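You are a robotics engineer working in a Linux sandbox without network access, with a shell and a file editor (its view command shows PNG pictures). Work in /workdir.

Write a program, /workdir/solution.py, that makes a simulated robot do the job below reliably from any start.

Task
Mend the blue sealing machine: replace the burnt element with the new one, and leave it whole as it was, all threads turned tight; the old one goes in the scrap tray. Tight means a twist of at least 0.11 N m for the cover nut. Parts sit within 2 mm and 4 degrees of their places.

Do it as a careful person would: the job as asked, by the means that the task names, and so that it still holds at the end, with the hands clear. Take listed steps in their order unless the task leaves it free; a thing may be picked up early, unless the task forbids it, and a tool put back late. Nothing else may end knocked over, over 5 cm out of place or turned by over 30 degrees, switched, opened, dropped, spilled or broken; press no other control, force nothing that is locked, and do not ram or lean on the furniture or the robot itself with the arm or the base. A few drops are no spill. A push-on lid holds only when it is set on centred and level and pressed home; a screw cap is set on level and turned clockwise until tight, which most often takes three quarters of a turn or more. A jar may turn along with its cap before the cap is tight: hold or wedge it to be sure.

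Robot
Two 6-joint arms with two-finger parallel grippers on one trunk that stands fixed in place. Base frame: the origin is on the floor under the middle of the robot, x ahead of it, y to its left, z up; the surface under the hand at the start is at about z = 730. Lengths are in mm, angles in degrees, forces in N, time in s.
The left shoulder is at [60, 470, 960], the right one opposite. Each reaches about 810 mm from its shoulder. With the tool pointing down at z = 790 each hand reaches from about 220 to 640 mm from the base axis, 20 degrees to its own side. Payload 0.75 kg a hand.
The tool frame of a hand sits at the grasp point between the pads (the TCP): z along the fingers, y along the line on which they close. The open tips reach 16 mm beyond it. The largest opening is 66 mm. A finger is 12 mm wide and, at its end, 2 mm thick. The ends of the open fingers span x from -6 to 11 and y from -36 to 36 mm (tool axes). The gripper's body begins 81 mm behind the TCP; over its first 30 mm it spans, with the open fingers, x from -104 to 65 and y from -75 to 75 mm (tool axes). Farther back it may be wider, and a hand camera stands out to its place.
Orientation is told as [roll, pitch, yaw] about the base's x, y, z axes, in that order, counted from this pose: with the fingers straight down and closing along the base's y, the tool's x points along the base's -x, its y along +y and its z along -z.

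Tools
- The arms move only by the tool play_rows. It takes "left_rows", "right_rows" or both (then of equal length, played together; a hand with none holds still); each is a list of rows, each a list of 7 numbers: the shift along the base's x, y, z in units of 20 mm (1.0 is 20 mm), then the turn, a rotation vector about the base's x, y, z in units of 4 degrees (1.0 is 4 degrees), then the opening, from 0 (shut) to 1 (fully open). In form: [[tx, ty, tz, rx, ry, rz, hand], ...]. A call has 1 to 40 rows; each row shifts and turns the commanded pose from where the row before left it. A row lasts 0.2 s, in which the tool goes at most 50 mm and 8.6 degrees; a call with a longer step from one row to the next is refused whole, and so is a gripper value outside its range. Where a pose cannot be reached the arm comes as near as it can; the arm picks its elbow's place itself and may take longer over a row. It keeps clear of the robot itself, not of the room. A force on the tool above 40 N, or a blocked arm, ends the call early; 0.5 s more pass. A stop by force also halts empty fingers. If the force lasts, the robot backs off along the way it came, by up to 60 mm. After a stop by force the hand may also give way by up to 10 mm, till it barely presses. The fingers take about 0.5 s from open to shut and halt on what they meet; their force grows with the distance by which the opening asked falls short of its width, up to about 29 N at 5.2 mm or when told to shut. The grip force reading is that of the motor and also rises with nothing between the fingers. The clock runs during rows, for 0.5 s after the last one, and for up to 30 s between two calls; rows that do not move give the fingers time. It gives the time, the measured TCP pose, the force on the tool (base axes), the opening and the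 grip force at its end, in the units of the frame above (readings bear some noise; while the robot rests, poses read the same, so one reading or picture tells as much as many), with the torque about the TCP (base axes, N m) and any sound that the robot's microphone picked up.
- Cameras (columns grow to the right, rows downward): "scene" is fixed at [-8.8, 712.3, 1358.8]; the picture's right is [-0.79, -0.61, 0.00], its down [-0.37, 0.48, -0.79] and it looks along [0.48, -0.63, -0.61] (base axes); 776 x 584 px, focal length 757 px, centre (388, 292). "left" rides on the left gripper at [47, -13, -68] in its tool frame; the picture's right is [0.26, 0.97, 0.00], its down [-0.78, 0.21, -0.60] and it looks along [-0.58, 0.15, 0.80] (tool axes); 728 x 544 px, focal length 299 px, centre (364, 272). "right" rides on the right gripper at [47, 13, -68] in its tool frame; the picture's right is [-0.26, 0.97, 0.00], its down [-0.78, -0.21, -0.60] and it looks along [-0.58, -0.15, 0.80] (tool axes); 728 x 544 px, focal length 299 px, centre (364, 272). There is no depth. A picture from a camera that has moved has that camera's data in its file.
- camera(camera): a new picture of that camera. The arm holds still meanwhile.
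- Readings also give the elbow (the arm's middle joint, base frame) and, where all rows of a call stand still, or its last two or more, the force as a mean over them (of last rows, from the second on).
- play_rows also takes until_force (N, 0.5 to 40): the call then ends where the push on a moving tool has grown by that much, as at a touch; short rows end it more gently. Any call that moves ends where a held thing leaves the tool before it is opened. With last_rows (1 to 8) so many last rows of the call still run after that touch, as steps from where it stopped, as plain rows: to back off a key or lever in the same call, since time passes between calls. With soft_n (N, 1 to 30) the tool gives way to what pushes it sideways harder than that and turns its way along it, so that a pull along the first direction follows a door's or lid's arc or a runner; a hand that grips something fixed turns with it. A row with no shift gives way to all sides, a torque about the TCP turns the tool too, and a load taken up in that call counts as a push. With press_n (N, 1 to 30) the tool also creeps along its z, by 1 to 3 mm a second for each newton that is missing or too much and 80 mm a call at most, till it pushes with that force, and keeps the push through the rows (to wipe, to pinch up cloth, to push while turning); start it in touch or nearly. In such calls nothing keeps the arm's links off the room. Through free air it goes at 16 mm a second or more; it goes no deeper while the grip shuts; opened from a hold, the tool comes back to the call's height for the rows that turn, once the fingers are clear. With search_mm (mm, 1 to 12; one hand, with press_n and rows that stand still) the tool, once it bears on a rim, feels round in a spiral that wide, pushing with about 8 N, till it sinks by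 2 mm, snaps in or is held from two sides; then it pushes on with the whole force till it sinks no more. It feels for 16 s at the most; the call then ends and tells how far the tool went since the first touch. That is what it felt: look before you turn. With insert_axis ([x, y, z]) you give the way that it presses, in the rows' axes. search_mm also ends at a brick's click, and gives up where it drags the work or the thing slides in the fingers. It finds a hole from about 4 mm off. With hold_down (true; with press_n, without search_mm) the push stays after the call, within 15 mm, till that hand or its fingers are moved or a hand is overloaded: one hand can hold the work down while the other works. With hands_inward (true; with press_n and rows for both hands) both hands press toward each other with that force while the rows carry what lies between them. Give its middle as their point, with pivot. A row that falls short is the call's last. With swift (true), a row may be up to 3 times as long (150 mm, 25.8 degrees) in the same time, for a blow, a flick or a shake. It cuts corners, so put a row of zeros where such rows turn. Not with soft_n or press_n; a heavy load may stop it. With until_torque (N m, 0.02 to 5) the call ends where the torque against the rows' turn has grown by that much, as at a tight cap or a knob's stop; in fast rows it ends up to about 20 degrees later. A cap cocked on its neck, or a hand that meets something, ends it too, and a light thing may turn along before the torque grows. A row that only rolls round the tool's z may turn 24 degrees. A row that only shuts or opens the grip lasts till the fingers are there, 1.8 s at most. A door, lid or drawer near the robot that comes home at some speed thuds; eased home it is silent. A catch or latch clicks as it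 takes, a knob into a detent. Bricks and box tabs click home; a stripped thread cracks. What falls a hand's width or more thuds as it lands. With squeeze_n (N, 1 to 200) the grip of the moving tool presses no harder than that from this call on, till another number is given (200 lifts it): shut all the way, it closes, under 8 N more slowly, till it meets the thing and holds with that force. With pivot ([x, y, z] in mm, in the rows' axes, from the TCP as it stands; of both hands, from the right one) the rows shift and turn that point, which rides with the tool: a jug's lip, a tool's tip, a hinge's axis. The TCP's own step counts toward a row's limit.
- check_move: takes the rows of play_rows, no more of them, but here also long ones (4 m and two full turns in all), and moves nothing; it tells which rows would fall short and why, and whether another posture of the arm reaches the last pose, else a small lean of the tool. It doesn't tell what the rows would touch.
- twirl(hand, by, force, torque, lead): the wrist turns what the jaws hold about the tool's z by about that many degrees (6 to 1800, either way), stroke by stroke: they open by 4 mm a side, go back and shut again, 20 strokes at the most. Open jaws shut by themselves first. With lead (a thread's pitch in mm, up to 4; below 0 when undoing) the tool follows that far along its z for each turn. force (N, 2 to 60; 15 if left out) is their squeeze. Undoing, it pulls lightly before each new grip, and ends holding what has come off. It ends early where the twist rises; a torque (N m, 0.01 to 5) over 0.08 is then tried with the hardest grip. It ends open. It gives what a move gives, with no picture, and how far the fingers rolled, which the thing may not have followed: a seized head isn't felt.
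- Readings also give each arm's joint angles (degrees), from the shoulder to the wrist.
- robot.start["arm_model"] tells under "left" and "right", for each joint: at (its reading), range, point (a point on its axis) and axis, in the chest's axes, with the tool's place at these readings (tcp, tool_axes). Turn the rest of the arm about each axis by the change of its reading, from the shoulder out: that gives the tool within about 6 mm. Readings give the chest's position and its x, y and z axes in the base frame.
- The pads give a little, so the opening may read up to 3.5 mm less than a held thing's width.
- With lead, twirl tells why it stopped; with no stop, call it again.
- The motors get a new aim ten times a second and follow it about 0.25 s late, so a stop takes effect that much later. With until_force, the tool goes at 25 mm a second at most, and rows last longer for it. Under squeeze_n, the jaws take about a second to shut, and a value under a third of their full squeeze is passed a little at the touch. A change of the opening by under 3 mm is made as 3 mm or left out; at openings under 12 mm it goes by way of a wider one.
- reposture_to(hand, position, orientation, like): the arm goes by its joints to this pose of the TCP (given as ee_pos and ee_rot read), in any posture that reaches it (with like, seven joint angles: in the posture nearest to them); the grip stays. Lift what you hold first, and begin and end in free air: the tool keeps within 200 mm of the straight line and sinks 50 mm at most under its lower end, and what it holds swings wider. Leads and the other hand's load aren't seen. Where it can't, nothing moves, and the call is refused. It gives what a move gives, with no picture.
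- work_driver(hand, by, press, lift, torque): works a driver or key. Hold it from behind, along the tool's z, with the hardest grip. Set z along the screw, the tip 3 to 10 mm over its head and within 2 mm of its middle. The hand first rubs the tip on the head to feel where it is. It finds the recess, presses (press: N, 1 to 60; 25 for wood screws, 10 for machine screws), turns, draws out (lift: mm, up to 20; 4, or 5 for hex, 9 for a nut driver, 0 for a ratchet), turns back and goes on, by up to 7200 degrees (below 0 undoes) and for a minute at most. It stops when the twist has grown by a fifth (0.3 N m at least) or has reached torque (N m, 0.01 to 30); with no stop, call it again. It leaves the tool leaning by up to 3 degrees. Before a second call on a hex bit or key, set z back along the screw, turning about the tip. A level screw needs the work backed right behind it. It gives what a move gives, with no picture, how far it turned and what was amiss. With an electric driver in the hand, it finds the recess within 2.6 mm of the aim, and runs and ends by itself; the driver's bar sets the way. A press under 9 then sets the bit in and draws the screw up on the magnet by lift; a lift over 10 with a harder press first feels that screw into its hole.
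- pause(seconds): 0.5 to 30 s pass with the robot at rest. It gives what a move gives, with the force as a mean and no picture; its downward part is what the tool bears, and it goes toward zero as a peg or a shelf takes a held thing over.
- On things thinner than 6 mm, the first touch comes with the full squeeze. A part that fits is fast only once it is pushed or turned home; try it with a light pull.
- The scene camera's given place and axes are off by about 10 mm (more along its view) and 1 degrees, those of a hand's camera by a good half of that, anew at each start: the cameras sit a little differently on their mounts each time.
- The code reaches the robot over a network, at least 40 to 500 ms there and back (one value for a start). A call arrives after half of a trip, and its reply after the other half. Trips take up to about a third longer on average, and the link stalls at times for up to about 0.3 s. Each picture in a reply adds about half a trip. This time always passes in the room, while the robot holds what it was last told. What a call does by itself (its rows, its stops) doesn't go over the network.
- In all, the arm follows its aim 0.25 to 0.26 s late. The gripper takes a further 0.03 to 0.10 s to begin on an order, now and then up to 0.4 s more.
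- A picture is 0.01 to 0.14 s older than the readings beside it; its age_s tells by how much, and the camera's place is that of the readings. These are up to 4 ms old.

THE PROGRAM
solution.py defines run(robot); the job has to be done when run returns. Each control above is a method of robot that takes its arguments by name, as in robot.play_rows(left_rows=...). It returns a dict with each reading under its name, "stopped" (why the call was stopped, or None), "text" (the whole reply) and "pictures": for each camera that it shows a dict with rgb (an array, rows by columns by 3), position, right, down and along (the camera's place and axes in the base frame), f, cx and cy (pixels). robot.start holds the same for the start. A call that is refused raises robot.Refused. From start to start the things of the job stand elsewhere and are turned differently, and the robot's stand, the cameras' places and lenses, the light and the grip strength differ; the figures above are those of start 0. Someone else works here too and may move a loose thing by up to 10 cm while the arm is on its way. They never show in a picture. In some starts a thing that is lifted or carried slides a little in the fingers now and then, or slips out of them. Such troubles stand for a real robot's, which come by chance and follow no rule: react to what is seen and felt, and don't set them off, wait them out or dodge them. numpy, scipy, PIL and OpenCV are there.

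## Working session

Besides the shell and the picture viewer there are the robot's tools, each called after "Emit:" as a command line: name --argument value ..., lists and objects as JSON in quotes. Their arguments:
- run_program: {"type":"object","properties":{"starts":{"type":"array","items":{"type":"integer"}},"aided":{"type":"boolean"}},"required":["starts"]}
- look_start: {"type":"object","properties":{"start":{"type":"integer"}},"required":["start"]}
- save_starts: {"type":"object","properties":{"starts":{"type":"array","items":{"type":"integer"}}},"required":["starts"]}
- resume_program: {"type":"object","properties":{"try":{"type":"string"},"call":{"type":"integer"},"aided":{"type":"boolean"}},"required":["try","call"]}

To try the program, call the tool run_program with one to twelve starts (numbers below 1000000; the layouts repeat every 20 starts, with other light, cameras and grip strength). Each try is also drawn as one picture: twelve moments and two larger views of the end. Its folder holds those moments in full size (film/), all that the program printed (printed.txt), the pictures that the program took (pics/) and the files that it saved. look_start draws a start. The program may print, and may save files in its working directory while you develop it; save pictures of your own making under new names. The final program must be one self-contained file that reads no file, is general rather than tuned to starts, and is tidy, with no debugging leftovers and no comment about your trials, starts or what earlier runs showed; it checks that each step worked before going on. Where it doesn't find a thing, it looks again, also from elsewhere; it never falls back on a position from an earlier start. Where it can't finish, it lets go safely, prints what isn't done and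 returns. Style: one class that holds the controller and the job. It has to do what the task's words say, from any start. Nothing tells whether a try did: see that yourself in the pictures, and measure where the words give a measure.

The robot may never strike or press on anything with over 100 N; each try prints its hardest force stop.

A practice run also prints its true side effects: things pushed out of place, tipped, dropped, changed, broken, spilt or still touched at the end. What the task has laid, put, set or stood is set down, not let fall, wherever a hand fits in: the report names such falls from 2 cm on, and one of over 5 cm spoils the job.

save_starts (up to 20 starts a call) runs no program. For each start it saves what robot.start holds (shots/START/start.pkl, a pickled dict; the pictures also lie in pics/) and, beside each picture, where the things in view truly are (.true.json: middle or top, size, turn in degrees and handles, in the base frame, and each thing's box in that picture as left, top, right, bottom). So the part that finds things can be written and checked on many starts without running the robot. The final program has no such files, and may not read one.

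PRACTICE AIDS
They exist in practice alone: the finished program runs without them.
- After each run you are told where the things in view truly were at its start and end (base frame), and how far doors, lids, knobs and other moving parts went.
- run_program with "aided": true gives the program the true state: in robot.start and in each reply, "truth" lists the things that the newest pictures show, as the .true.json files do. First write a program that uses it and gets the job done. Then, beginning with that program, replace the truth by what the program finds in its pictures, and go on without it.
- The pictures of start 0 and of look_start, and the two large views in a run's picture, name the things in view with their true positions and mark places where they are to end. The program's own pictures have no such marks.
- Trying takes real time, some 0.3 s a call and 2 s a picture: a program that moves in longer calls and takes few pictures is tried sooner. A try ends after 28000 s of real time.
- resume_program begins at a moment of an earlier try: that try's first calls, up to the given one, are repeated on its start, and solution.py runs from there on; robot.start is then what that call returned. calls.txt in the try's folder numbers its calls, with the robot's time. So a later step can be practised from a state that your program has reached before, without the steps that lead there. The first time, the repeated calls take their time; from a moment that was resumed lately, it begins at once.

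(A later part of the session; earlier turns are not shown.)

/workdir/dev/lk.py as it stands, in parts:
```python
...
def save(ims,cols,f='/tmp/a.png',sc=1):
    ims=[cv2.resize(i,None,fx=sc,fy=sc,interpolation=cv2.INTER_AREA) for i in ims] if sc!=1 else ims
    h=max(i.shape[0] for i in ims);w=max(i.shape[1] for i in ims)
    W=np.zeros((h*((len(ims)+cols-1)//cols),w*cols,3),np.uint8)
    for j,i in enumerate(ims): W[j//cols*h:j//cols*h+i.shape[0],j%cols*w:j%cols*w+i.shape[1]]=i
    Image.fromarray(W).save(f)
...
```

Emit:
run_program --starts '[87,88,90,98,99,107,118,61,64,62,63,65]' --aided true

```text
start 87: the program ran to its end; ended at 1442 s after 799 calls; force stops 0; side effects: none; picture: runs/042_start87/film.png
truly, at the start (base frame, mm): new element middle [315.0, -50.0, 756.0], turned -90.0 degrees; non-stick cover middle [430.0, -160.0, 803.0], turned -90.0 degrees; terminal cap middle [430.0, -72.0, 815.0], turned -90.0 degrees; terminal cap middle [430.0, -248.0, 815.0], turned -90.0 degrees; cover nut middle [402.0, -118.0, 807.0], turned -90.0 degrees; cover nut middle [458.0, -202.0, 807.0], turned -90.0 degrees; burnt element middle [430.0, -160.0, 805.0], turned -90.0 degrees; scrap tray top [310.0, -330.0, 744.0], turned -90.0 degrees; sealing machine arm middle [430.0, -413.0, 843.0], turned to 178.0 degrees (shut 0.0, open 178.0); scrap tray middle [310.0, -330.0, 751.0], turned -90.0 degrees; blue sealing machine middle [425.0, -160.0, 794.0], turned -90.0 degrees; sealer repair work board middle [355.0, -180.0, 742.0], turned -90.0 degrees; sealer repair leaflet middle [673.0, -128.0, 863.0], turned -95.0 degrees
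truly, at the end (base frame, mm): new element middle [414.0, -163.0, 805.0], turned -83.0 degrees; non-stick cover middle [415.0, -162.0, 803.0], turned -84.0 degrees; terminal cap middle [404.0, -75.0, 815.0], turned 96.0 degrees; terminal cap middle [425.0, -249.0, 815.0], turned -83.0 degrees; cover nut middle [382.0, -124.0, 807.0], turned 137.0 degrees; cover nut middle [447.0, -200.0, 807.0], turned 31.0 degrees; burnt element middle [310.0, -327.0, 746.0], turned -90.0 degrees; scrap tray top [310.0, -330.0, 744.0], turned -90.0 degrees; blue sealing machine middle [410.0, -163.0, 794.0], turned -83.0 degrees; sealer repair work board middle [355.0, -180.0, 742.0], turned -90.0 degrees; sealing machine arm middle [445.0, -413.0, 843.0], turned to 178.0 degrees (shut 0.0, open 178.0); scrap tray middle [310.0, -330.0, 751.0], turned -90.0 degrees; sealer repair leaflet middle [673.0, -128.0, 863.0], turned -95.0 degrees; kitchen scale middle [600.0, 500.0, 769.0], turned -90.0 degrees
truly, parts that move: sealing machine arm turns from 0 (shut) to 178 (open) degrees: 178 at the start, 178 to 178 on the way, 178 at the end; kitchen scale tare button slides from 0 (shut) to 2 (open) mm: -0 at the start, -0 to -0 on the way, -0 at the end
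mishap t=739 call 419 fit cap 1 the cap 1 is not where it was
mishap t=752 call 424 fit cap 1 a move fell short
mishap t=768 call 429 fit cap 1 a move fell short
mishap t=781 call 434 fit cap 1 a move fell short
mishap t=793 call 439 fit cap 1 a move fell short
The sealer is mended.

start 88: the program ran to its end; ended at 1732 s after 653 calls; force stops 1, the hardest at 48 N; side effects: none; picture: runs/042_start88/film.png
truly, at the start (base frame, mm): new element middle [315.0, -50.0, 756.0], turned -90.0 degrees; non-stick cover middle [430.0, -160.0, 803.0], turned -90.0 degrees; terminal cap middle [430.0, -72.0, 815.0], turned -90.0 degrees; terminal cap middle [430.0, -248.0, 815.0], turned -90.0 degrees; cover nut middle [402.0, -118.0, 807.0], turned -90.0 degrees; cover nut middle [458.0, -202.0, 807.0], turned -90.0 degrees; burnt element middle [430.0, -160.0, 805.0], turned -90.0 degrees; scrap tray top [310.0, -330.0, 744.0], turned -90.0 degrees; sealing machine arm middle [430.0, -413.0, 843.0], turned to 178.0 degrees (shut 0.0, open 178.0); blue sealing machine middle [425.0, -160.0, 794.0], turned -90.0 degrees; sealer repair work board middle [355.0, -180.0, 742.0], turned -90.0 degrees; scrap tray middle [310.0, -330.0, 751.0], turned -90.0 degrees; sealer repair leaflet middle [691.0, -181.0, 863.0], turned -99.0 degrees
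truly, at the end (base frame, mm): new element middle [315.0, -50.0, 756.0], turned -90.0 degrees; non-stick cover middle [323.0, -543.0, 746.0], turned -90.0 degrees; terminal cap middle [220.0, -130.0, 748.0], turned 0.0 degrees; terminal cap middle [267.0, -74.0, 748.0], turned -179.0 degrees; cover nut middle [264.0, -119.0, 748.0], turned 141.0 degrees; cover nut middle [263.0, -166.0, 748.0], turned -36.0 degrees; burnt element middle [310.0, -330.0, 746.0], turned -90.0 degrees; blue sealing machine middle [425.0, -161.0, 794.0], turned -90.0 degrees; sealer repair work board middle [355.0, -180.0, 742.0], turned -90.0 degrees; scrap tray middle [311.0, -330.0, 751.0], turned -90.0 degrees; sealer repair leaflet middle [691.0, -181.0, 863.0], turned -99.0 degrees; kitchen scale tare button middle [514.0, 445.0, 779.0], slid to -0.0 (shut 0.0, open 2.0); marker pen middle [510.0, 630.0, 769.0], turned -172.0 degrees; kitchen scale middle [600.0, 500.0, 769.0], turned -90.0 degrees
truly, parts that move: sealing machine arm turns from 0 (shut) to 178 (open) degrees: 178 at the start, 178 to 178 on the way, 178 at the end; kitchen scale tare button slides from 0 (shut) to 2 (open) mm: -0 at the start, -0 to -0 on the way, -0 at the end
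mishap t=148 call 45 survey new element the new element was not found
mishap t=246 call 71 survey new element the new element was not found
mishap t=349 call 99 survey new element the new element was not found
mishap t=1285 call 537 fit new element the new element was not found
mishap t=1429 call 574 fit new element the new element was not found
mishap t=1576 call 612 fit new element the new element was not found
mishap t=1596 call 617 fit new element a move was stopped in row 30 (right hand): the force on the tool passed its limit at 48 N 
mishap t=1710 call 645 fit new element the new element is not where it was
mishap t=1728 call 651 fit new element the new element is not where it was
Stopped because the new element is not where it was. Not done: fit new element; fit cap 1; fit cap 2; fit cover; tighten nut 1; tighten nut 2; inspect sealer

start 90: the program ran to its end; ended at 1684 s after 820 calls; force stops 0; side effects: none; picture: runs/042_start90/film.png
truly, at the start (base frame, mm): new element middle [315.0, -50.0, 756.0], turned -90.0 degrees; non-stick cover middle [430.0, -160.0, 803.0], turned -90.0 degrees; terminal cap middle [430.0, -72.0, 815.0], turned -90.0 degrees; terminal cap middle [430.0, -248.0, 815.0], turned -90.0 degrees; cover nut middle [402.0, -118.0, 807.0], turned -90.0 degrees; cover nut middle [458.0, -202.0, 807.0], turned -90.0 degrees; burnt element middle [430.0, -160.0, 805.0], turned -90.0 degrees; scrap tray top [310.0, -330.0, 744.0], turned -90.0 degrees; blue sealing machine middle [425.0, -160.0, 794.0], turned -90.0 degrees; sealing machine arm middle [430.0, -413.0, 843.0], turned to 178.0 degrees (shut 0.0, open 178.0); sealer repair work board middle [355.0, -180.0, 742.0], turned -90.0 degrees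; scrap tray middle [310.0, -330.0, 751.0], turned -90.0 degrees; sealer repair leaflet middle [695.0, -189.0, 863.0], turned -98.0 degrees
truly, at the end (base frame, mm): new element middle [418.0, -163.0, 805.0], turned -85.0 degrees; non-stick cover middle [419.0, -162.0, 803.0], turned -84.0 degrees; terminal cap middle [409.0, -75.0, 815.0], turned 96.0 degrees; terminal cap middle [426.0, -250.0, 815.0], turned 88.0 degrees; cover nut middle [386.0, -123.0, 807.0], turned 115.0 degrees; cover nut middle [450.0, -202.0, 807.0], turned 123.0 degrees; burnt element middle [313.0, -317.0, 746.0], turned -90.0 degrees; scrap tray top [310.0, -330.0, 744.0], turned -90.0 degrees; blue sealing machine middle [413.0, -163.0, 794.0], turned -84.0 degrees; sealer repair work board middle [355.0, -180.0, 742.0], turned -90.0 degrees; sealing machine arm middle [442.0, -414.0, 843.0], turned to 178.0 degrees (shut 0.0, open 178.0); scrap tray middle [310.0, -330.0, 751.0], turned -90.0 degrees; kitchen scale tare button middle [514.0, 445.0, 779.0], slid to -0.0 (shut 0.0, open 2.0); sealer repair leaflet middle [695.0, -189.0, 863.0], turned -98.0 degrees; marker pen middle [510.0, 630.0, 769.0], turned -172.0 degrees; kitchen scale middle [600.0, 500.0, 769.0], turned -90.0 degrees
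truly, parts that move: sealing machine arm turns from 0 (shut) to 178 (open) degrees: 178 at the start, 178 to 178 on the way, 178 at the end; kitchen scale tare button slides from 0 (shut) to 2 (open) mm: -0 at the start, -0 to -0 on the way, -0 at the end
mishap t=790 call 399 fit cap 1 the cap 1 is not where it was
mishap t=805 call 404 fit cap 1 a move fell short
mishap t=822 call 409 fit cap 1 a move fell short
mishap t=837 call 414 fit cap 1 a move fell short
mishap t=850 call 419 fit cap 1 a move fell short
mishap t=922 call 455 fit cap 2 the cap 2 is not where it was
mishap t=938 call 460 fit cap 2 a move fell short
mishap t=953 call 465 fit cap 2 a move fell short
mishap t=968 call 470 fit cap 2 a move fell short
mishap t=980 call 475 fit cap 2 a move fell short
The sealer is mended.

start 98: the program ran to its end; ended at 1463 s after 682 calls; force stops 0; side effects: none; picture: runs/042_start98/film.png
truly, at the start (base frame, mm): new element middle [315.0, -50.0, 756.0], turned -90.0 degrees; non-stick cover middle [430.0, -160.0, 803.0], turned -90.0 degrees; terminal cap middle [430.0, -72.0, 815.0], turned -90.0 degrees; terminal cap middle [430.0, -248.0, 815.0], turned -90.0 degrees; cover nut middle [402.0, -118.0, 807.0], turned -90.0 degrees; cover nut middle [458.0, -202.0, 807.0], turned -90.0 degrees; burnt element middle [430.0, -160.0, 805.0], turned -90.0 degrees; scrap tray top [310.0, -330.0, 744.0], turned -90.0 degrees; sealing machine arm middle [430.0, -413.0, 843.0], turned to 178.0 degrees (shut 0.0, open 178.0); blue sealing machine middle [425.0, -160.0, 794.0], turned -90.0 degrees; scrap tray middle [310.0, -330.0, 751.0], turned -90.0 degrees; sealer repair work board middle [355.0, -180.0, 742.0], turned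 -90.0 degrees; sealer repair leaflet middle [675.0, -180.0, 863.0], turned -83.0 degrees
truly, at the end (base frame, mm): new element middle [411.0, -163.0, 805.0], turned -81.0 degrees; non-stick cover middle [411.0, -162.0, 803.0], turned -81.0 degrees; terminal cap middle [398.0, -76.0, 815.0], turned -83.0 degrees; terminal cap middle [424.0, -250.0, 815.0], turned -81.0 degrees; cover nut middle [377.0, -125.0, 807.0], turned 86.0 degrees; cover nut middle [208.0, -141.0, 748.0], turned 132.0 degrees; burnt element middle [309.0, -330.0, 746.0], turned -91.0 degrees; scrap tray top [310.0, -330.0, 744.0], turned -90.0 degrees; sealer repair work board middle [355.0, -180.0, 742.0], turned -90.0 degrees; blue sealing machine middle [406.0, -163.0, 794.0], turned -81.0 degrees; scrap tray middle [310.0, -330.0, 751.0], turned -90.0 degrees; sealing machine arm middle [448.0, -412.0, 843.0], turned to 178.0 degrees (shut 0.0, open 178.0); marker pen middle [510.0, 630.0, 769.0], turned -172.0 degrees; kitchen scale middle [600.0, 500.0, 769.0], turned -90.0 degrees
truly, parts that move: sealing machine arm turns from 0 (shut) to 178 (open) degrees: 178 at the start, 178 to 178 on the way, 178 at the end; kitchen scale tare button slides from 0 (shut) to 2 (open) mm: -0 at the start, -0 to -0 on the way, -0 at the end
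mishap t=1353 call 640 tighten nut 2 the nut 2 is not where it was
mishap t=1368 call 645 tighten nut 2 a move fell short
mishap t=1385 call 650 tighten nut 2 a move fell short
mishap t=1400 call 655 tighten nut 2 a move fell short
mishap t=1413 call 660 tighten nut 2 a move fell short
mishap t=1444 call 676 tighten nut 2 the fingers missed the nut 2
Stopped because the fingers missed the nut 2. Not done: tighten nut 2; inspect sealer

start 99: the program ran to its end; ended at 1376 s after 557 calls; force stops 0; side effects: none; picture: runs/042_start99/film.png
truly, at the start (base frame, mm): new element middle [315.0, -50.0, 756.0], turned -90.0 degrees; non-stick cover middle [430.0, -160.0, 803.0], turned -90.0 degrees; terminal cap middle [430.0, -72.0, 815.0], turned -90.0 degrees; terminal cap middle [430.0, -248.0, 815.0], turned -90.0 degrees; cover nut middle [402.0, -118.0, 807.0], turned -90.0 degrees; cover nut middle [458.0, -202.0, 807.0], turned -90.0 degrees; burnt element middle [430.0, -160.0, 805.0], turned -90.0 degrees; scrap tray top [310.0, -330.0, 744.0], turned -90.0 degrees; sealing machine arm middle [430.0, -413.0, 843.0], turned to 178.0 degrees (shut 0.0, open 178.0); blue sealing machine middle [425.0, -160.0, 794.0], turned -90.0 degrees; sealer repair work board middle [355.0, -180.0, 742.0], turned -90.0 degrees; scrap tray middle [310.0, -330.0, 751.0], turned -90.0 degrees; sealer repair leaflet middle [680.0, -131.0, 863.0], turned -95.0 degrees
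truly, at the end (base frame, mm): new element middle [286.0, -49.0, 747.0], turned -72.0 degrees; non-stick cover middle [333.0, -544.0, 746.0], turned -86.0 degrees; terminal cap middle [207.0, -134.0, 748.0], turned -85.0 degrees; terminal cap middle [250.0, -87.0, 748.0], turned 3.0 degrees; cover nut middle [253.0, -133.0, 748.0], turned 156.0 degrees; cover nut middle [300.0, -131.0, 748.0], turned 112.0 degrees; burnt element middle [309.0, -329.0, 746.0], turned -91.0 degrees; scrap tray top [310.0, -330.0, 744.0], turned -90.0 degrees; blue sealing machine middle [417.0, -162.0, 794.0], turned -86.0 degrees; sealer repair work board middle [355.0, -180.0, 742.0], turned -90.0 degrees; sealer repair leaflet middle [680.0, -131.0, 863.0], turned -95.0 degrees; scrap tray middle [310.0, -330.0, 751.0], turned -90.0 degrees; sealing machine arm middle [439.0, -413.0, 843.0], turned to 178.0 degrees (shut 0.0, open 178.0); kitchen scale tare button middle [514.0, 445.0, 779.0], slid to -0.0 (shut 0.0, open 2.0); marker pen middle [510.0, 630.0, 769.0], turned -172.0 degrees; kitchen scale middle [600.0, 500.0, 769.0], turned -90.0 degrees
truly, parts that move: sealing machine arm turns from 0 (shut) to 178 (open) degrees: 178 at the start, 178 to 178 on the way, 178 at the end; kitchen scale tare button slides from 0 (shut) to 2 (open) mm: -0 at the start, -0 to -0 on the way, -0 at the end
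mishap t=823 call 405 fit new element the new element is not where it was
mishap t=891 call 424 fit new element the new element is not where it was
mishap t=1025 call 462 fit new element the new element was not found
mishap t=1165 call 501 fit new element the new element was not found
mishap t=1298 call 535 fit new element the new element is not where it was
mishap t=1372 call 555 fit new element the new element is not where it was
Stopped because the new element is not where it was. Not done: fit new element; fit cap 1; fit cap 2; fit cover; tighten nut 1; tighten nut 2; inspect sealer

start 107: the program ran to its end; ended at 1451 s after 783 calls; force stops 0; side effects: none; picture: runs/042_start107/film.png
truly, at the start (base frame, mm): new element middle [315.0, -50.0, 756.0], turned -90.0 degrees; non-stick cover middle [430.0, -160.0, 803.0], turned -90.0 degrees; terminal cap middle [430.0, -72.0, 815.0], turned -90.0 degrees; terminal cap middle [430.0, -248.0, 815.0], turned -90.0 degrees; cover nut middle [402.0, -118.0, 807.0], turned -90.0 degrees; cover nut middle [458.0, -202.0, 807.0], turned -90.0 degrees; burnt element middle [430.0, -160.0, 805.0], turned -90.0 degrees; scrap tray top [310.0, -330.0, 744.0], turned -90.0 degrees; sealing machine arm middle [430.0, -412.0, 843.0], turned to 178.0 degrees (shut 0.0, open 178.0); blue sealing machine middle [426.0, -160.0, 794.0], turned -90.0 degrees; scrap tray middle [310.0, -330.0, 751.0], turned -90.0 degrees; sealer repair work board middle [355.0, -180.0, 742.0], turned -90.0 degrees; sealer repair leaflet middle [673.0, -128.0, 863.0], turned -95.0 degrees
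truly, at the end (base frame, mm): new element middle [407.0, -163.0, 805.0], turned -80.0 degrees; non-stick cover middle [408.0, -162.0, 803.0], turned -80.0 degrees; terminal cap middle [391.0, -76.0, 815.0], turned 100.0 degrees; terminal cap middle [423.0, -249.0, 815.0], turned 9.0 degrees; cover nut middle [372.0, -127.0, 807.0], turned 35.0 degrees; cover nut middle [442.0, -199.0, 807.0], turned 119.0 degrees; burnt element middle [309.0, -330.0, 746.0], turned -90.0 degrees; scrap tray top [310.0, -330.0, 744.0], turned -90.0 degrees; blue sealing machine middle [403.0, -164.0, 794.0], turned -80.0 degrees; sealer repair work board middle [355.0, -180.0, 742.0], turned -90.0 degrees; sealing machine arm middle [453.0, -411.0, 843.0], turned to 178.0 degrees (shut 0.0, open 178.0); scrap tray middle [310.0, -330.0, 751.0], turned -90.0 degrees; sealer repair leaflet middle [673.0, -128.0, 863.0], turned -95.0 degrees; kitchen scale middle [600.0, 500.0, 769.0], turned -90.0 degrees
truly, parts that move: sealing machine arm turns from 0 (shut) to 178 (open) degrees: 178 at the start, 178 to 178 on the way, 178 at the end; kitchen scale tare button slides from 0 (shut) to 2 (open) mm: -0 at the start, -0 to -0 on the way, -0 at the end
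mishap t=486 call 270 park cover a move was stopped in row 5 (right hand): the held thing left the tool; the commanded pose
mishap t=746 call 411 fit cap 1 the cap 1 is not where it was
mishap t=758 call 416 fit cap 1 a move fell short
mishap t=774 call 421 fit cap 1 a move fell short
mishap t=787 call 426 fit cap 1 a move fell short
mishap t=799 call 431 fit cap 1 a move fell short
mishap t=859 call 463 fit cap 2 the cap 2 is not where it was
The sealer is mended.

start 118: the program ran to its end; ended at 1634 s after 772 calls; force stops 0; side effects: none; picture: runs/042_start118/film.png
truly, at the start (base frame, mm): new element middle [315.0, -50.0, 756.0], turned -90.0 degrees; non-stick cover middle [430.0, -160.0, 803.0], turned -90.0 degrees; terminal cap middle [430.0, -72.0, 815.0], turned -90.0 degrees; terminal cap middle [430.0, -248.0, 815.0], turned -90.0 degrees; cover nut middle [402.0, -118.0, 807.0], turned -90.0 degrees; cover nut middle [458.0, -202.0, 807.0], turned -90.0 degrees; burnt element middle [430.0, -160.0, 805.0], turned -90.0 degrees; scrap tray top [310.0, -330.0, 744.0], turned -90.0 degrees; sealing machine arm middle [430.0, -413.0, 843.0], turned to 178.0 degrees (shut 0.0, open 178.0); blue sealing machine middle [425.0, -160.0, 794.0], turned -90.0 degrees; sealer repair work board middle [355.0, -180.0, 742.0], turned -90.0 degrees; scrap tray middle [310.0, -330.0, 751.0], turned -90.0 degrees; sealer repair leaflet middle [675.0, -180.0, 863.0], turned -83.0 degrees
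truly, at the end (base frame, mm): new element middle [411.0, -163.0, 805.0], turned -82.0 degrees; non-stick cover middle [410.0, -162.0, 803.0], turned -82.0 degrees; terminal cap middle [399.0, -76.0, 815.0], turned -56.0 degrees; terminal cap middle [424.0, -250.0, 815.0], turned -106.0 degrees; cover nut middle [378.0, -125.0, 807.0], turned 123.0 degrees; cover nut middle [445.0, -200.0, 807.0], turned 70.0 degrees; burnt element middle [309.0, -329.0, 746.0], turned -90.0 degrees; scrap tray top [311.0, -330.0, 744.0], turned -90.0 degrees; blue sealing machine middle [407.0, -163.0, 794.0], turned -82.0 degrees; sealer repair work board middle [355.0, -180.0, 742.0], turned -90.0 degrees; sealing machine arm middle [448.0, -413.0, 843.0], turned to 178.0 degrees (shut 0.0, open 178.0); scrap tray middle [311.0, -330.0, 751.0], turned -90.0 degrees; sealer repair leaflet middle [675.0, -180.0, 863.0], turned -83.0 degrees; kitchen scale middle [600.0, 500.0, 769.0], turned -90.0 degrees
truly, parts that move: sealing machine arm turns from 0 (shut) to 178 (open) degrees: 178 at the start, 178 to 178 on the way, 178 at the end; kitchen scale tare button slides from 0 (shut) to 2 (open) mm: -0 at the start, -0 to -0 on the way, -0 at the end
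The sealer is mended.

start 61: the program ran to its end; ended at 1229 s after 607 calls; force stops 0; side effects: none; picture: runs/042_start61/film.png
truly, at the start (base frame, mm): new element middle [265.0, 350.0, 756.0], turned -90.0 degrees; non-stick cover middle [380.0, 240.0, 803.0], turned -90.0 degrees; terminal cap middle [380.0, 328.0, 815.0], turned -90.0 degrees; terminal cap middle [380.0, 152.0, 815.0], turned -90.0 degrees; cover nut middle [352.0, 282.0, 807.0], turned -90.0 degrees; cover nut middle [408.0, 198.0, 807.0], turned -90.0 degrees; burnt element middle [380.0, 240.0, 805.0], turned -90.0 degrees; scrap tray top [260.0, 70.0, 744.0], turned -90.0 degrees; sealing machine arm middle [380.0, -12.0, 843.0], turned to 178.0 degrees (shut 0.0, open 178.0); scrap tray middle [260.0, 70.0, 751.0], turned -90.0 degrees; sealer repair work board middle [305.0, 220.0, 742.0], turned -90.0 degrees; blue sealing machine middle [376.0, 240.0, 794.0], turned -90.0 degrees; sealer repair leaflet middle [628.0, 285.0, 863.0], turned -96.0 degrees
truly, at the end (base frame, mm): new element middle [376.0, 242.0, 805.0], turned -88.0 degrees; non-stick cover middle [376.0, 241.0, 803.0], turned -88.0 degrees; terminal cap middle [372.0, 329.0, 815.0], turned -88.0 degrees; terminal cap middle [379.0, 154.0, 815.0], turned -89.0 degrees; cover nut middle [346.0, 282.0, 807.0], turned 118.0 degrees; cover nut middle [204.0, 229.0, 748.0], turned 146.0 degrees; burnt element middle [261.0, 69.0, 746.0], turned -90.0 degrees; scrap tray top [261.0, 70.0, 744.0], turned -90.0 degrees; sealer repair work board middle [305.0, 220.0, 742.0], turned -90.0 degrees; blue sealing machine middle [371.0, 241.0, 794.0], turned -88.0 degrees; scrap tray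 middle [261.0, 70.0, 751.0], turned -90.0 degrees; sealing machine arm middle [385.0, -11.0, 843.0], turned to 178.0 degrees (shut 0.0, open 178.0); sealer repair leaflet middle [628.0, 285.0, 863.0], turned -96.0 degrees
truly, parts that move: sealing machine arm turns from 0 (shut) to 178 (open) degrees: 178 at the start, 178 to 178 on the way, 178 at the end; kitchen scale tare button slides from 0 (shut) to 2 (open) mm: -0 at the start, -0 to -0 on the way, -0 at the end
mishap t=1127 call 565 tighten nut 2 the nut 2 is not where it was
mishap t=1141 call 570 tighten nut 2 a move fell short
mishap t=1157 call 575 tighten nut 2 a move fell short
mishap t=1171 call 580 tighten nut 2 a move fell short
mishap t=1183 call 585 tighten nut 2 a move fell short
mishap t=1211 call 601 tighten nut 2 the fingers missed the nut 2
Stopped because the fingers missed the nut 2. Not done: tighten nut 2; inspect sealer

start 64: the program ran to its end; ended at 1742 s after 814 calls; force stops 0; side effects: none; picture: runs/042_start64/film.png
truly, at the start (base frame, mm): new element middle [265.0, 250.0, 756.0], turned -90.0 degrees; non-stick cover middle [380.0, 140.0, 803.0], turned -90.0 degrees; terminal cap middle [380.0, 228.0, 815.0], turned -90.0 degrees; terminal cap middle [380.0, 52.0, 815.0], turned -90.0 degrees; cover nut middle [352.0, 182.0, 807.0], turned -90.0 degrees; cover nut middle [408.0, 98.0, 807.0], turned -90.0 degrees; burnt element middle [380.0, 140.0, 805.0], turned -90.0 degrees; scrap tray top [260.0, -30.0, 744.0], turned -90.0 degrees; sealing machine arm middle [380.0, -113.0, 843.0], turned to 178.0 degrees (shut 0.0, open 178.0); scrap tray middle [260.0, -30.0, 751.0], turned -90.0 degrees; blue sealing machine middle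 [376.0, 140.0, 794.0], turned -90.0 degrees; sealer repair work board middle [305.0, 120.0, 742.0], turned -90.0 degrees; sealer repair leaflet middle [615.0, 116.0, 863.0], turned -92.0 degrees; kitchen scale tare button middle [464.0, 745.0, 779.0], slid to -0.0 (shut 0.0, open 2.0)
truly, at the end (base frame, mm): new element middle [377.0, 143.0, 805.0], turned -89.0 degrees; non-stick cover middle [378.0, 144.0, 803.0], turned -89.0 degrees; terminal cap middle [376.0, 231.0, 815.0], turned 91.0 degrees; terminal cap middle [378.0, 55.0, 815.0], turned -89.0 degrees; cover nut middle [348.0, 185.0, 807.0], turned -80.0 degrees; cover nut middle [406.0, 102.0, 807.0], turned 73.0 degrees; burnt element middle [261.0, -33.0, 746.0], turned -89.0 degrees; scrap tray top [260.0, -30.0, 744.0], turned -90.0 degrees; blue sealing machine middle [373.0, 143.0, 794.0], turned -89.0 degrees; sealer repair work board middle [305.0, 120.0, 742.0], turned -90.0 degrees; sealing machine arm middle [381.0, -109.0, 843.0], turned to 178.0 degrees (shut 0.0, open 178.0); sealer repair leaflet middle [615.0, 116.0, 863.0], turned -92.0 degrees; scrap tray middle [260.0, -30.0, 751.0], turned -90.0 degrees
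truly, parts that move: sealing machine arm turns from 0 (shut) to 178 (open) degrees: 178 at the start, 178 to 178 on the way, 178 at the end; kitchen scale tare button slides from 0 (shut) to 2 (open) mm: -0 at the start, -0 to -0 on the way, -0 at the end
mishap t=824 call 399 fit cap 1 the cap 1 is not where it was
mishap t=840 call 404 fit cap 1 a move fell short
mishap t=856 call 409 fit cap 1 a move fell short
mishap t=870 call 414 fit cap 1 a move fell short
mishap t=883 call 419 fit cap 1 a move fell short
mishap t=1027 call 488 fit cover a move was stopped in row 6 (left hand): the held thing left the tool; the commanded pose 
mishap t=1115 call 529 tighten nut 1 the nut 1 is not where it was
mishap t=1129 call 534 tighten nut 1 a move fell short
mishap t=1146 call 539 tighten nut 1 a move fell short
mishap t=1161 call 544 tighten nut 1 a move fell short
mishap t=1174 call 549 tighten nut 1 a move fell short
The sealer is mended.

start 62: the program ran to its end; ended at 1318 s after 712 calls; force stops 0; side effects: none; picture: runs/042_start62/film.png
truly, at the start (base frame, mm): new element middle [265.0, 300.0, 756.0], turned -90.0 degrees; non-stick cover middle [380.0, 190.0, 803.0], turned -90.0 degrees; terminal cap middle [380.0, 278.0, 815.0], turned -90.0 degrees; terminal cap middle [380.0, 102.0, 815.0], turned -90.0 degrees; cover nut middle [352.0, 232.0, 807.0], turned -90.0 degrees; cover nut middle [408.0, 148.0, 807.0], turned -90.0 degrees; burnt element middle [380.0, 190.0, 805.0], turned -90.0 degrees; scrap tray top [260.0, 20.0, 744.0], turned -90.0 degrees; sealing machine arm middle [380.0, -63.0, 843.0], turned to 178.0 degrees (shut 0.0, open 178.0); scrap tray middle [260.0, 20.0, 751.0], turned -90.0 degrees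; blue sealing machine middle [376.0, 190.0, 794.0], turned -90.0 degrees; sealer repair work board middle [305.0, 170.0, 742.0], turned -90.0 degrees; sealer repair leaflet middle [630.0, 110.0, 863.0], turned -87.0 degrees
truly, at the end (base frame, mm): new element middle [377.0, 193.0, 805.0], turned -89.0 degrees; non-stick cover middle [377.0, 193.0, 803.0], turned -89.0 degrees; terminal cap middle [376.0, 280.0, 815.0], turned -90.0 degrees; terminal cap middle [379.0, 104.0, 815.0], turned -90.0 degrees; cover nut middle [349.0, 234.0, 807.0], turned 84.0 degrees; cover nut middle [406.0, 151.0, 807.0], turned 114.0 degrees; burnt element middle [263.0, 17.0, 746.0], turned -90.0 degrees; scrap tray top [260.0, 20.0, 744.0], turned -90.0 degrees; blue sealing machine middle [373.0, 192.0, 794.0], turned -89.0 degrees; sealer repair work board middle [305.0, 170.0, 742.0], turned -90.0 degrees; sealing machine arm middle [382.0, -60.0, 843.0], turned to 178.0 degrees (shut 0.0, open 178.0); scrap tray middle [260.0, 20.0, 751.0], turned -90.0 degrees; sealer repair leaflet middle [630.0, 110.0, 863.0], turned -87.0 degrees
truly, parts that move: sealing machine arm turns from 0 (shut) to 178 (open) degrees: 178 at the start, 178 to 178 on the way, 178 at the end; kitchen scale tare button slides from 0 (shut) to 2 (open) mm: -0 at the start, -0 to -0 on the way, -0 at the end
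The sealer is mended.

start 63: the program ran to its end; ended at 1732 s after 784 calls; force stops 0; side effects: none; picture: runs/042_start63/film.png
truly, at the start (base frame, mm): new element middle [265.0, 300.0, 756.0], turned -90.0 degrees; non-stick cover middle [380.0, 190.0, 803.0], turned -90.0 degrees; terminal cap middle [380.0, 278.0, 815.0], turned -90.0 degrees; terminal cap middle [380.0, 102.0, 815.0], turned -90.0 degrees; cover nut middle [352.0, 232.0, 807.0], turned -90.0 degrees; cover nut middle [408.0, 148.0, 807.0], turned -90.0 degrees; burnt element middle [380.0, 190.0, 805.0], turned -90.0 degrees; scrap tray top [260.0, 20.0, 744.0], turned -90.0 degrees; sealing machine arm middle [380.0, -63.0, 843.0], turned to 178.0 degrees (shut 0.0, open 178.0); scrap tray middle [260.0, 20.0, 751.0], turned -90.0 degrees; blue sealing machine middle [376.0, 190.0, 794.0], turned -90.0 degrees; sealer repair work board middle [305.0, 170.0, 742.0], turned -90.0 degrees; sealer repair leaflet middle [643.0, 234.0, 863.0], turned -84.0 degrees
truly, at the end (base frame, mm): new element middle [378.0, 192.0, 805.0], turned -90.0 degrees; non-stick cover middle [379.0, 192.0, 803.0], turned -90.0 degrees; terminal cap middle [378.0, 279.0, 815.0], turned -89.0 degrees; terminal cap middle [379.0, 103.0, 815.0], turned -78.0 degrees; cover nut middle [350.0, 233.0, 807.0], turned -65.0 degrees; cover nut middle [407.0, 150.0, 807.0], turned 104.0 degrees; burnt element middle [259.0, 18.0, 746.0], turned -90.0 degrees; scrap tray top [260.0, 20.0, 744.0], turned -90.0 degrees; blue sealing machine middle [374.0, 191.0, 794.0], turned -90.0 degrees; sealer repair work board middle [305.0, 170.0, 742.0], turned -90.0 degrees; sealing machine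 arm middle [379.0, -61.0, 843.0], turned to 178.0 degrees (shut 0.0, open 178.0); scrap tray middle [260.0, 20.0, 751.0], turned -90.0 degrees; sealer repair leaflet middle [643.0, 234.0, 863.0], turned -84.0 degrees
truly, parts that move: sealing machine arm turns from 0 (shut) to 178 (open) degrees: 178 at the start, 178 to 178 on the way, 178 at the end; kitchen scale tare button slides from 0 (shut) to 2 (open) mm: -0 at the start, -0 to -0 on the way, -0 at the end
mishap t=961 call 449 fit cover the cover is not where it was
mishap t=1064 call 495 tighten nut 1 the nut 1 is not where it was
mishap t=1080 call 500 tighten nut 1 a move fell short
mishap t=1096 call 505 tighten nut 1 a move fell short
mishap t=1111 call 510 tighten nut 1 a move fell short
mishap t=1124 call 515 tighten nut 1 a move fell short
The sealer is mended.

start 65: the program ran to its end; ended at 1593 s after 774 calls; force stops 0; side effects: none; picture: runs/042_start65/film.png
truly, at the start (base frame, mm): new element middle [265.0, 300.0, 756.0], turned -90.0 degrees; non-stick cover middle [380.0, 190.0, 803.0], turned -90.0 degrees; terminal cap middle [380.0, 278.0, 815.0], turned -90.0 degrees; terminal cap middle [380.0, 102.0, 815.0], turned -90.0 degrees; cover nut middle [352.0, 232.0, 807.0], turned -90.0 degrees; cover nut middle [408.0, 148.0, 807.0], turned -90.0 degrees; burnt element middle [380.0, 190.0, 805.0], turned -90.0 degrees; scrap tray top [260.0, 20.0, 744.0], turned -90.0 degrees; sealing machine arm middle [380.0, -63.0, 843.0], turned to 178.0 degrees (shut 0.0, open 178.0); scrap tray middle [260.0, 20.0, 751.0], turned -90.0 degrees; blue sealing machine middle [376.0, 190.0, 794.0], turned -90.0 degrees; sealer repair work board middle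 [305.0, 170.0, 742.0], turned -90.0 degrees; sealer repair leaflet middle [636.0, 186.0, 863.0], turned -82.0 degrees; kitchen scale tare button middle [464.0, 795.0, 779.0], slid to -0.0 (shut 0.0, open 2.0)
truly, at the end (base frame, mm): new element middle [378.0, 191.0, 805.0], turned -89.0 degrees; non-stick cover middle [377.0, 192.0, 803.0], turned -89.0 degrees; terminal cap middle [377.0, 279.0, 815.0], turned 1.0 degrees; terminal cap middle [379.0, 103.0, 815.0], turned -89.0 degrees; cover nut middle [350.0, 233.0, 807.0], turned 114.0 degrees; cover nut middle [407.0, 149.0, 807.0], turned -103.0 degrees; burnt element middle [259.0, 20.0, 746.0], turned -91.0 degrees; scrap tray top [260.0, 20.0, 744.0], turned -90.0 degrees; blue sealing machine middle [374.0, 191.0, 794.0], turned -89.0 degrees; sealer repair work board middle [305.0, 170.0, 742.0], turned -90.0 degrees; sealing machine arm middle [381.0, -62.0, 843.0], turned to 178.0 degrees (shut 0.0, open 178.0); scrap tray middle [260.0, 20.0, 751.0], turned -90.0 degrees; sealer repair leaflet middle [636.0, 186.0, 863.0], turned -82.0 degrees
truly, parts that move: sealing machine arm turns from 0 (shut) to 178 (open) degrees: 178 at the start, 178 to 178 on the way, 178 at the end; kitchen scale tare button slides from 0 (shut) to 2 (open) mm: -0 at the start, -0 to -0 on the way, -0 at the end
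mishap t=788 call 388 fit cap 1 the cap 1 is not where it was
mishap t=1227 call 606 tighten nut 2 the nut 2 is not where it was
mishap t=1242 call 611 tighten nut 2 a move fell short
mishap t=1258 call 616 tighten nut 2 a move fell short
mishap t=1272 call 621 tighten nut 2 a move fell short
mishap t=1285 call 626 tighten nut 2 a move fell short
The sealer is mended.
```

```bash
cd /workdir; sed -n '/checkpoint fit_new/,/checkpoint mishap3/p' runs/042_start87/log.txt | cut -c1-330
```

```text
== checkpoint fit_newelement 415 732.0
      . [416] t=736.1 p=[-199.41   27.04  150.2 ] yaw=-0.2 tilt=[0.66 0.52] F=[5.1, 8.1, -1.7] M=[-0.1, 0.11, 0.03] w=65.8 g=0.0 lag=[ 0.26  0.15  0.27 -0.07 -0.27  0.1 ]
look 90 [417] board:0.85/258[-0.04  0.1  -0.04] sealer:0.81/234[ 1.37  0.18 -0.64] cap 1:0.85/24[ 0.06 -0.05 -0.01]
      . [418] t=739.2 p=[-209.63   27.4    47.43] yaw=-0.4 tilt=[0.21 0.52] F=[0.9, -0.6, 2.9] M=[-0.07, 0.07, 0.03] w=27.0 g=0.0 lag=[ 0.32  1.22  0.11 -0.05 -0.1   0.09]
look 91 [419] board:0.55/85[ 0.4   0.33 -0.08] sealer:0.57/45[ 0.78  0.34 -0.82] cap 1:0.40/40[-0.25  0.11 -0.03]
== MISHAP fit ('cap 1',) RuntimeError('the cap 1 is not where it was') approach <- pick <- fetch <- fit <- wrapped
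   truth new(425,-161,805;-88;0) cover(332,-543,746;-88;0) cap(214,-141,748;-88;0) cap(252,-79,748;2;0) nut(257,-125,748;155;0) nut(260,-171,748;53;0) old(310,-327,746;-90;0) sealer(421,-161,794;-88;0) tray(310,-330,751;-90;0)
== checkpoint mishap1 419 739.2
      . [420] t=740.5 p=[-210.87   27.53   47.4 ] yaw=-0.3 tilt=[-0.05  0.73] F=[1.7, 3.1, -1.7] M=[-0.09, 0.0, -0.05] w=27.0 g=0.1 lag=[-0.01  0.05 -0.05 -0.5  -0.04  0.48]
      . [421] t=744.3 p=[-211.48   26.56  145.81] yaw=-0.1 tilt=[-0.04  0.68] F=[0.5, -0.6, -4.3] M=[0.11, 0.01, 0.03] w=27.0 g=0.0 lag=[ 0.01 -0.41 -0.51 -0.46 -0.01  0.64]
      . [422] t=746.3 p=[-201.1    26.6   146.01] yaw=0.3 tilt=[-0.14 -0.05] F=[-4.0, -6.7, -0.7] M=[0.06, 0.01, -0.12] w=65.8 g=0.2 lag=[-0.17  0.94 -0.7  -0.61 -0.09  0.21]
look 92 [423] board:0.83/263[-0.    0.12 -0.05] sealer:0.76/239[ 1.58  0.27 -0.72] cap 1:0.86/24[ 0.16 -0.15 -0.01]
   [424] right hand out of reach, approached as far as the arm can: row 25 (row 25: the arm would meet the robot's body; short by 7.0 mm and 0.0 degrees)
      . [424] t=752.5 p=[-207.43   27.68  102.32] yaw=-90.5 tilt=[ 0.39 -0.16] F=[0.8, 1.1, 2.4] M=[-0.11, -0.02, -0.06] w=27.0 g=0.1 lag=[  0.27   8.65   2.44   0.1  -10.17  -0.04]
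== MISHAP fit ('cap 1',) RuntimeError('a move fell short') move <- travel <- approach <- pick <- fetch <- fit <- wrapped
   truth new(425,-161,805;-88;0) cover(332,-543,746;-88;0) cap(214,-141,748;-88;0) cap(252,-79,748;2;0) nut(257,-125,748;155;0) nut(260,-171,748;53;0) old(310,-327,746;-90;0) sealer(421,-161,794;-88;0) tray(310,-330,751;-90;0)
== checkpoint mishap2 424 752.5
      . [425] t=753.7 p=[-207.25   25.85  101.89] yaw=-90.3 tilt=[ 0.5  -0.65] F=[0.4, -0.5, -2.4] M=[-0.12, 0.07, 0.07] w=27.0 g=0.2 lag=[-0.02 -0.03 -0.07  0.41 -0.3  -0.06]
      . [426] t=756.0 p=[-207.99   27.22  146.57] yaw=-90.2 tilt=[ 0.39 -0.35] F=[0.0, 0.2, -5.2] M=[0.11, -0.02, -0.03] w=27.0 g=0.0 lag=[-0.07 -0.51 -0.2   0.13 -0.13 -0.23]
      . [427] t=761.9 p=[-201.8    29.46  145.92] yaw=0.2 tilt=[-0.4   0.33] F=[-3.7, -6.8, 1.2] M=[0.02, 0.03, -0.09] w=65.8 g=0.0 lag=[-0.29  0.68 -0.2  -0.19 -0.18  0.03]
look 93 [428] board:0.80/259[-0.05  0.09 -0.02] sealer:0.72/236[ 1.43  0.1  -0.77] cap 1:0.89/24[-0.23  0.03 -0.01]
   [429] right hand out of reach, approached as far as the arm can: row 24 (row 24: the arm would meet the robot's body; short by 8.0 mm and 0.0 degrees)
      . [429] t=767.9 p=[-207.59   29.79  103.92] yaw=90.4 tilt=[ 0.02 -0.39] F=[1.4, 0.5, 3.7] M=[-0.05, 0.1, 0.07] w=27.0 g=0.0 lag=[  0.23   8.19   3.48   0.04 -11.28   0.28]
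== MISHAP fit ('cap 1',) RuntimeError('a move fell short') move <- travel <- approach <- pick <- fetch <- fit <- wrapped
   truth new(425,-161,805;-88;0) cover(332,-543,746;-88;0) cap(214,-141,748;-88;0) cap(252,-79,748;2;0) nut(257,-125,748;155;0) nut(260,-171,748;53;0) old(310,-327,746;-90;0) sealer(421,-161,794;-88;0) tray(310,-330,751;-90;0)
== checkpoint mishap3 429 767.9
```

```bash
cd /workdir; for s in 87 90 98 107 61 64 63 65; do echo "--$s"; grep -B1 -A0 "MISHAP.*not where it was" runs/042_start$s/log.txt | cut -c1-200; grep -m2 "out of reach" runs/042_start$s/log.txt | cut -c1-200; done; python3 dev/lk.py 3 0.9 042_start87:90,91,92
```

```text
--87
look 91 [419] board:0.55/85[ 0.4   0.33 -0.08] sealer:0.57/45[ 0.78  0.34 -0.82] cap 1:0.40/40[-0.25  0.11 -0.03]
== MISHAP fit ('cap 1',) RuntimeError('the cap 1 is not where it was') approach <- pick <- fetch <- fit <- wrapped
   [326] right hand out of reach, approached as far as the arm can: row 1 (row 1: the arm would meet the robot's body; short by 6.0 mm and 0.0 degrees)
   [327] right hand out of reach, approached as far as the arm can: row 1 (row 1: the arm would meet the robot's body; short by 5.0 mm and 0.0 degrees)
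--90
look 97 [399] board:0.09/47[0.03 0.02 0.01] sealer:0.30/5[ 0.07 -1.2   0.09] cap 1:0.01/41[ 0.33 -0.02  0.  ]
== MISHAP fit ('cap 1',) RuntimeError('the cap 1 is not where it was') approach <- pick <- fetch <- fit <- wrapped
--
look 109 [455] board:0.38/165[1.32 0.08 0.06] sealer:0.50/126[-0.19 -0.56  0.33] cap 2:0.00/39[0. 0. 0.]
== MISHAP fit ('cap 2',) RuntimeError('the cap 2 is not where it was') approach <- pick <- fetch <- fit <- wrapped
   [305] right hand out of reach, approached as far as the arm can: row 1 (row 1: the arm would meet the robot's body; short by 4.0 mm and 1.0 degrees)
   [404] right hand out of reach, approached as far as the arm can: row 26 (row 26: the arm would meet the robot's body; short by 18.0 mm and 0.0 degrees)
--98
look 132 [640] board:0.45/156[-0.12 -0.04 -0.14] sealer:0.50/87[ 0.83  0.73 -0.02] cover:0.05/42[0.05 0.   0.  ] nut 2:0.38/68[ 0.45  0.35 -0.04]
== MISHAP tighten ('nut 2',) RuntimeError('the nut 2 is not where it was') approach <- pick <- fetch <- tighten <- wrapped
   [253] right hand out of reach, approached as far as the arm can: row 24 (row 24: the arm would meet the robot's body; short by 9.0 mm and 0.0 degrees)
   [255] right hand out of reach, approached as far as the arm can: row 1 (row 1: the arm would meet the robot's body; short by 13.0 mm and 1.0 degrees)
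--107
look 99 [411] board:0.47/96[0.35 0.02 0.02] sealer:0.73/58[ 0.46 -2.19  0.22] cap 1:0.00/39[0. 0. 0.]
== MISHAP fit ('cap 1',) RuntimeError('the cap 1 is not where it was') approach <- pick <- fetch <- fit <- wrapped
--
look 111 [463] board:0.28/56[ 0.56 -0.01  0.02] sealer:1.00/16[ 0.51 -0.    0.02] cap 2:0.00/41[0. 0. 0.]
== MISHAP fit ('cap 2',) RuntimeError('the cap 2 is not where it was') approach <- pick <- fetch <- fit <- wrapped
   [317] right hand out of reach, approached as far as the arm can: row 21 (row 21: the arm would meet the robot's body; short by 8.0 mm and 0.0 degrees)
   [319] right hand out of reach, approached as far as the arm can: row 1 (row 1: the arm would meet the robot's body; short by 14.0 mm and 1.0 degrees)
--61
look 123 [565] board:0.24/97[-0.25  0.19 -0.07] sealer:0.95/24[-0.69 -2.64  0.37] cover:0.38/5[ 0.    0.56 -0.06] nut 2:0.00/73[0.   0.02 0.  ]
== MISHAP tighten ('nut 2',) RuntimeError('the nut 2 is not where it was') approach <- pick <- fetch <- tighten <- wrapped
   [564] left hand out of reach, approached as far as the arm can: row 8 (row 8: the arm would meet the robot's body; short by 5.0 mm and 0.0 degrees)
   [570] left hand out of reach, approached as far as the arm can: row 24 (row 24: the arm would meet the robot's body; short by 14.0 mm and 0.0 degrees)
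--64
look 95 [399] board:0.41/102[0.21 0.01 0.01] sealer:0.68/62[1.58 0.31 0.08] cap 1:0.00/41[0. 0. 0.]
== MISHAP fit ('cap 1',) RuntimeError('the cap 1 is not where it was') approach <- pick <- fetch <- fit <- wrapped
--
look 128 [529] board:0.49/125[ 0.92 -0.16  0.12] sealer:0.68/53[1.23 0.33 0.26] cover:0.23/21[ 0.03 -0.12 -0.  ] nut 1:0.34/72[-0.94  0.21 -0.05]
== MISHAP tighten ('nut 1',) RuntimeError('the nut 1 is not where it was') approach <- pick <- fetch <- tighten <- wrapped
   [404] left hand out of reach, approached as far as the arm can: row 24 (row 24: the arm would meet the robot's body; short by 18.0 mm and 0.0 degrees)
   [409] left hand out of reach, approached as far as the arm can: row 24 (row 24: the arm would meet the robot's body; short by 16.0 mm and 0.0 degrees)
--63
look 105 [449] board:0.06/270[ 0.38  0.04 -0.02] sealer:0.41/38[ 0.02 -0.67  0.03] cover:0.00/232[-0.38  1.25 -0.01  0.11]
== MISHAP fit ('cover',) RuntimeError('the cover is not where it was') approach <- pick <- fetch <- fit <- wrapped
--
look 118 [495] board:0.47/83[-0.35  0.06 -0.16] sealer:0.58/10[0.01 0.21 0.08] cover:0.37/4[ 0.   -0.12 -0.  ] nut 1:0.43/73[ 0.38  0.03 -0.06]
== MISHAP tighten ('nut 1',) RuntimeError('the nut 1 is not where it was') approach <- pick <- fetch <- tighten <- wrapped
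   [500] left hand out of reach, approached as far as the arm can: row 24 (row 24: the arm would meet the robot's body; short by 4.0 mm and 0.0 degrees)
   [505] left hand out of reach, approached as far as the arm can: row 24 (row 24: the arm would meet the robot's body; short by 6.0 mm and 0.0 degrees)
--65
look 92 [388] board:0.30/144[ 0.13 -0.12  0.02] sealer:0.42/102[ 0.4  -0.77  0.52] cap 1:0.00/41[0. 0. 0.]
== MISHAP fit ('cap 1',) RuntimeError('the cap 1 is not where it was') approach <- pick <- fetch <- fit <- wrapped
--
look 134 [606] board:0.20/127[ 0.38  0.03 -0.06] sealer:0.35/55[-0.93 -0.72  0.17] cover:0.00/33[0. 0. 0.] nut 2:0.09/72[-1.91  3.86 -0.01]
== MISHAP tighten ('nut 2',) RuntimeError('the nut 2 is not where it was') approach <- pick <- fetch <- tighten <- wrapped
   [611] left hand out of reach, approached as far as the arm can: row 24 (row 24: the arm would meet the robot's body; short by 13.0 mm and 0.0 degrees)
   [616] left hand out of reach, approached as far as the arm can: row 24 (row 24: the arm would meet the robot's body; short by 14.0 mm and 0.0 degrees)
```

View /tmp/a.png

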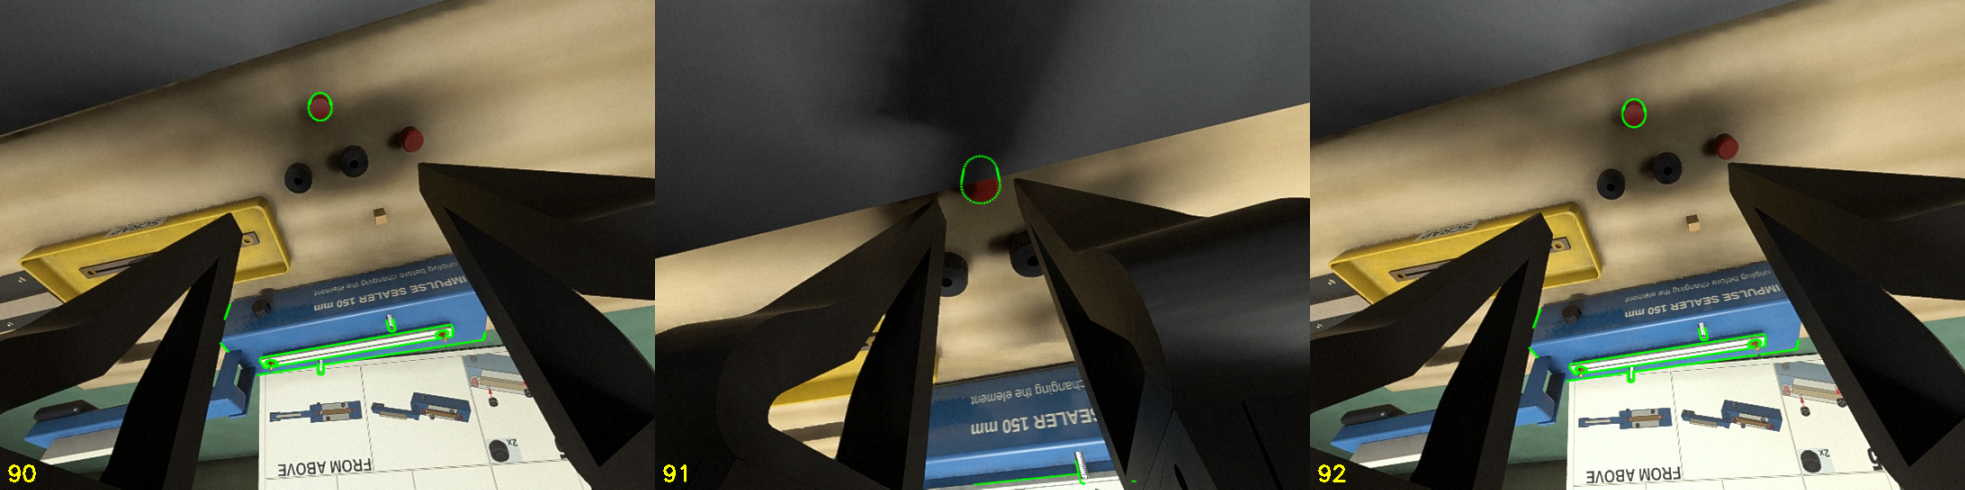

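```bash
cd /workdir; ls runs/042_start87/ runs/042_start87/film | head -40; python3 - <<'EOF'
from PIL import Image
import glob
fs=sorted(glob.glob('/workdir/runs/042_start87/film/*'))
a=Image.open('/workdir/start0/pics/000_scene.png'); b=Image.open(fs[6]); print(a.size,b.size)
W=Image.new('RGB',(a.size[0]+b.size[0],max(a.size[1],b.size[1]))); W.paste(a,(0,0)); W.paste(b,(a.size[0],0)); W.save('/tmp/a.png')
EOF
```

```text
runs/042_start87/:
calibrate_arm.pkl
calls.txt
film
film.png
fit_cap1.pkl
fit_cap2.pkl
fit_cover.pkl
fit_newelement.pkl
inspect_sealer.pkl
locate_tray.pkl
log.txt
look001.pkl
look002.pkl
look003.pkl
look004.pkl
look005.pkl
look006.pkl
look007.pkl
look008.pkl
look009.pkl
look010.pkl
look011.pkl
look012.pkl
look013.pkl
look014.pkl
look015.pkl
look016.pkl
look017.pkl
look018.pkl
look019.pkl
look020.pkl
look021.pkl
look022.pkl
look023.pkl
look024.pkl
look025.pkl
look026.pkl
look027.pkl
look028.pkl
(776, 584) (640, 400)
```

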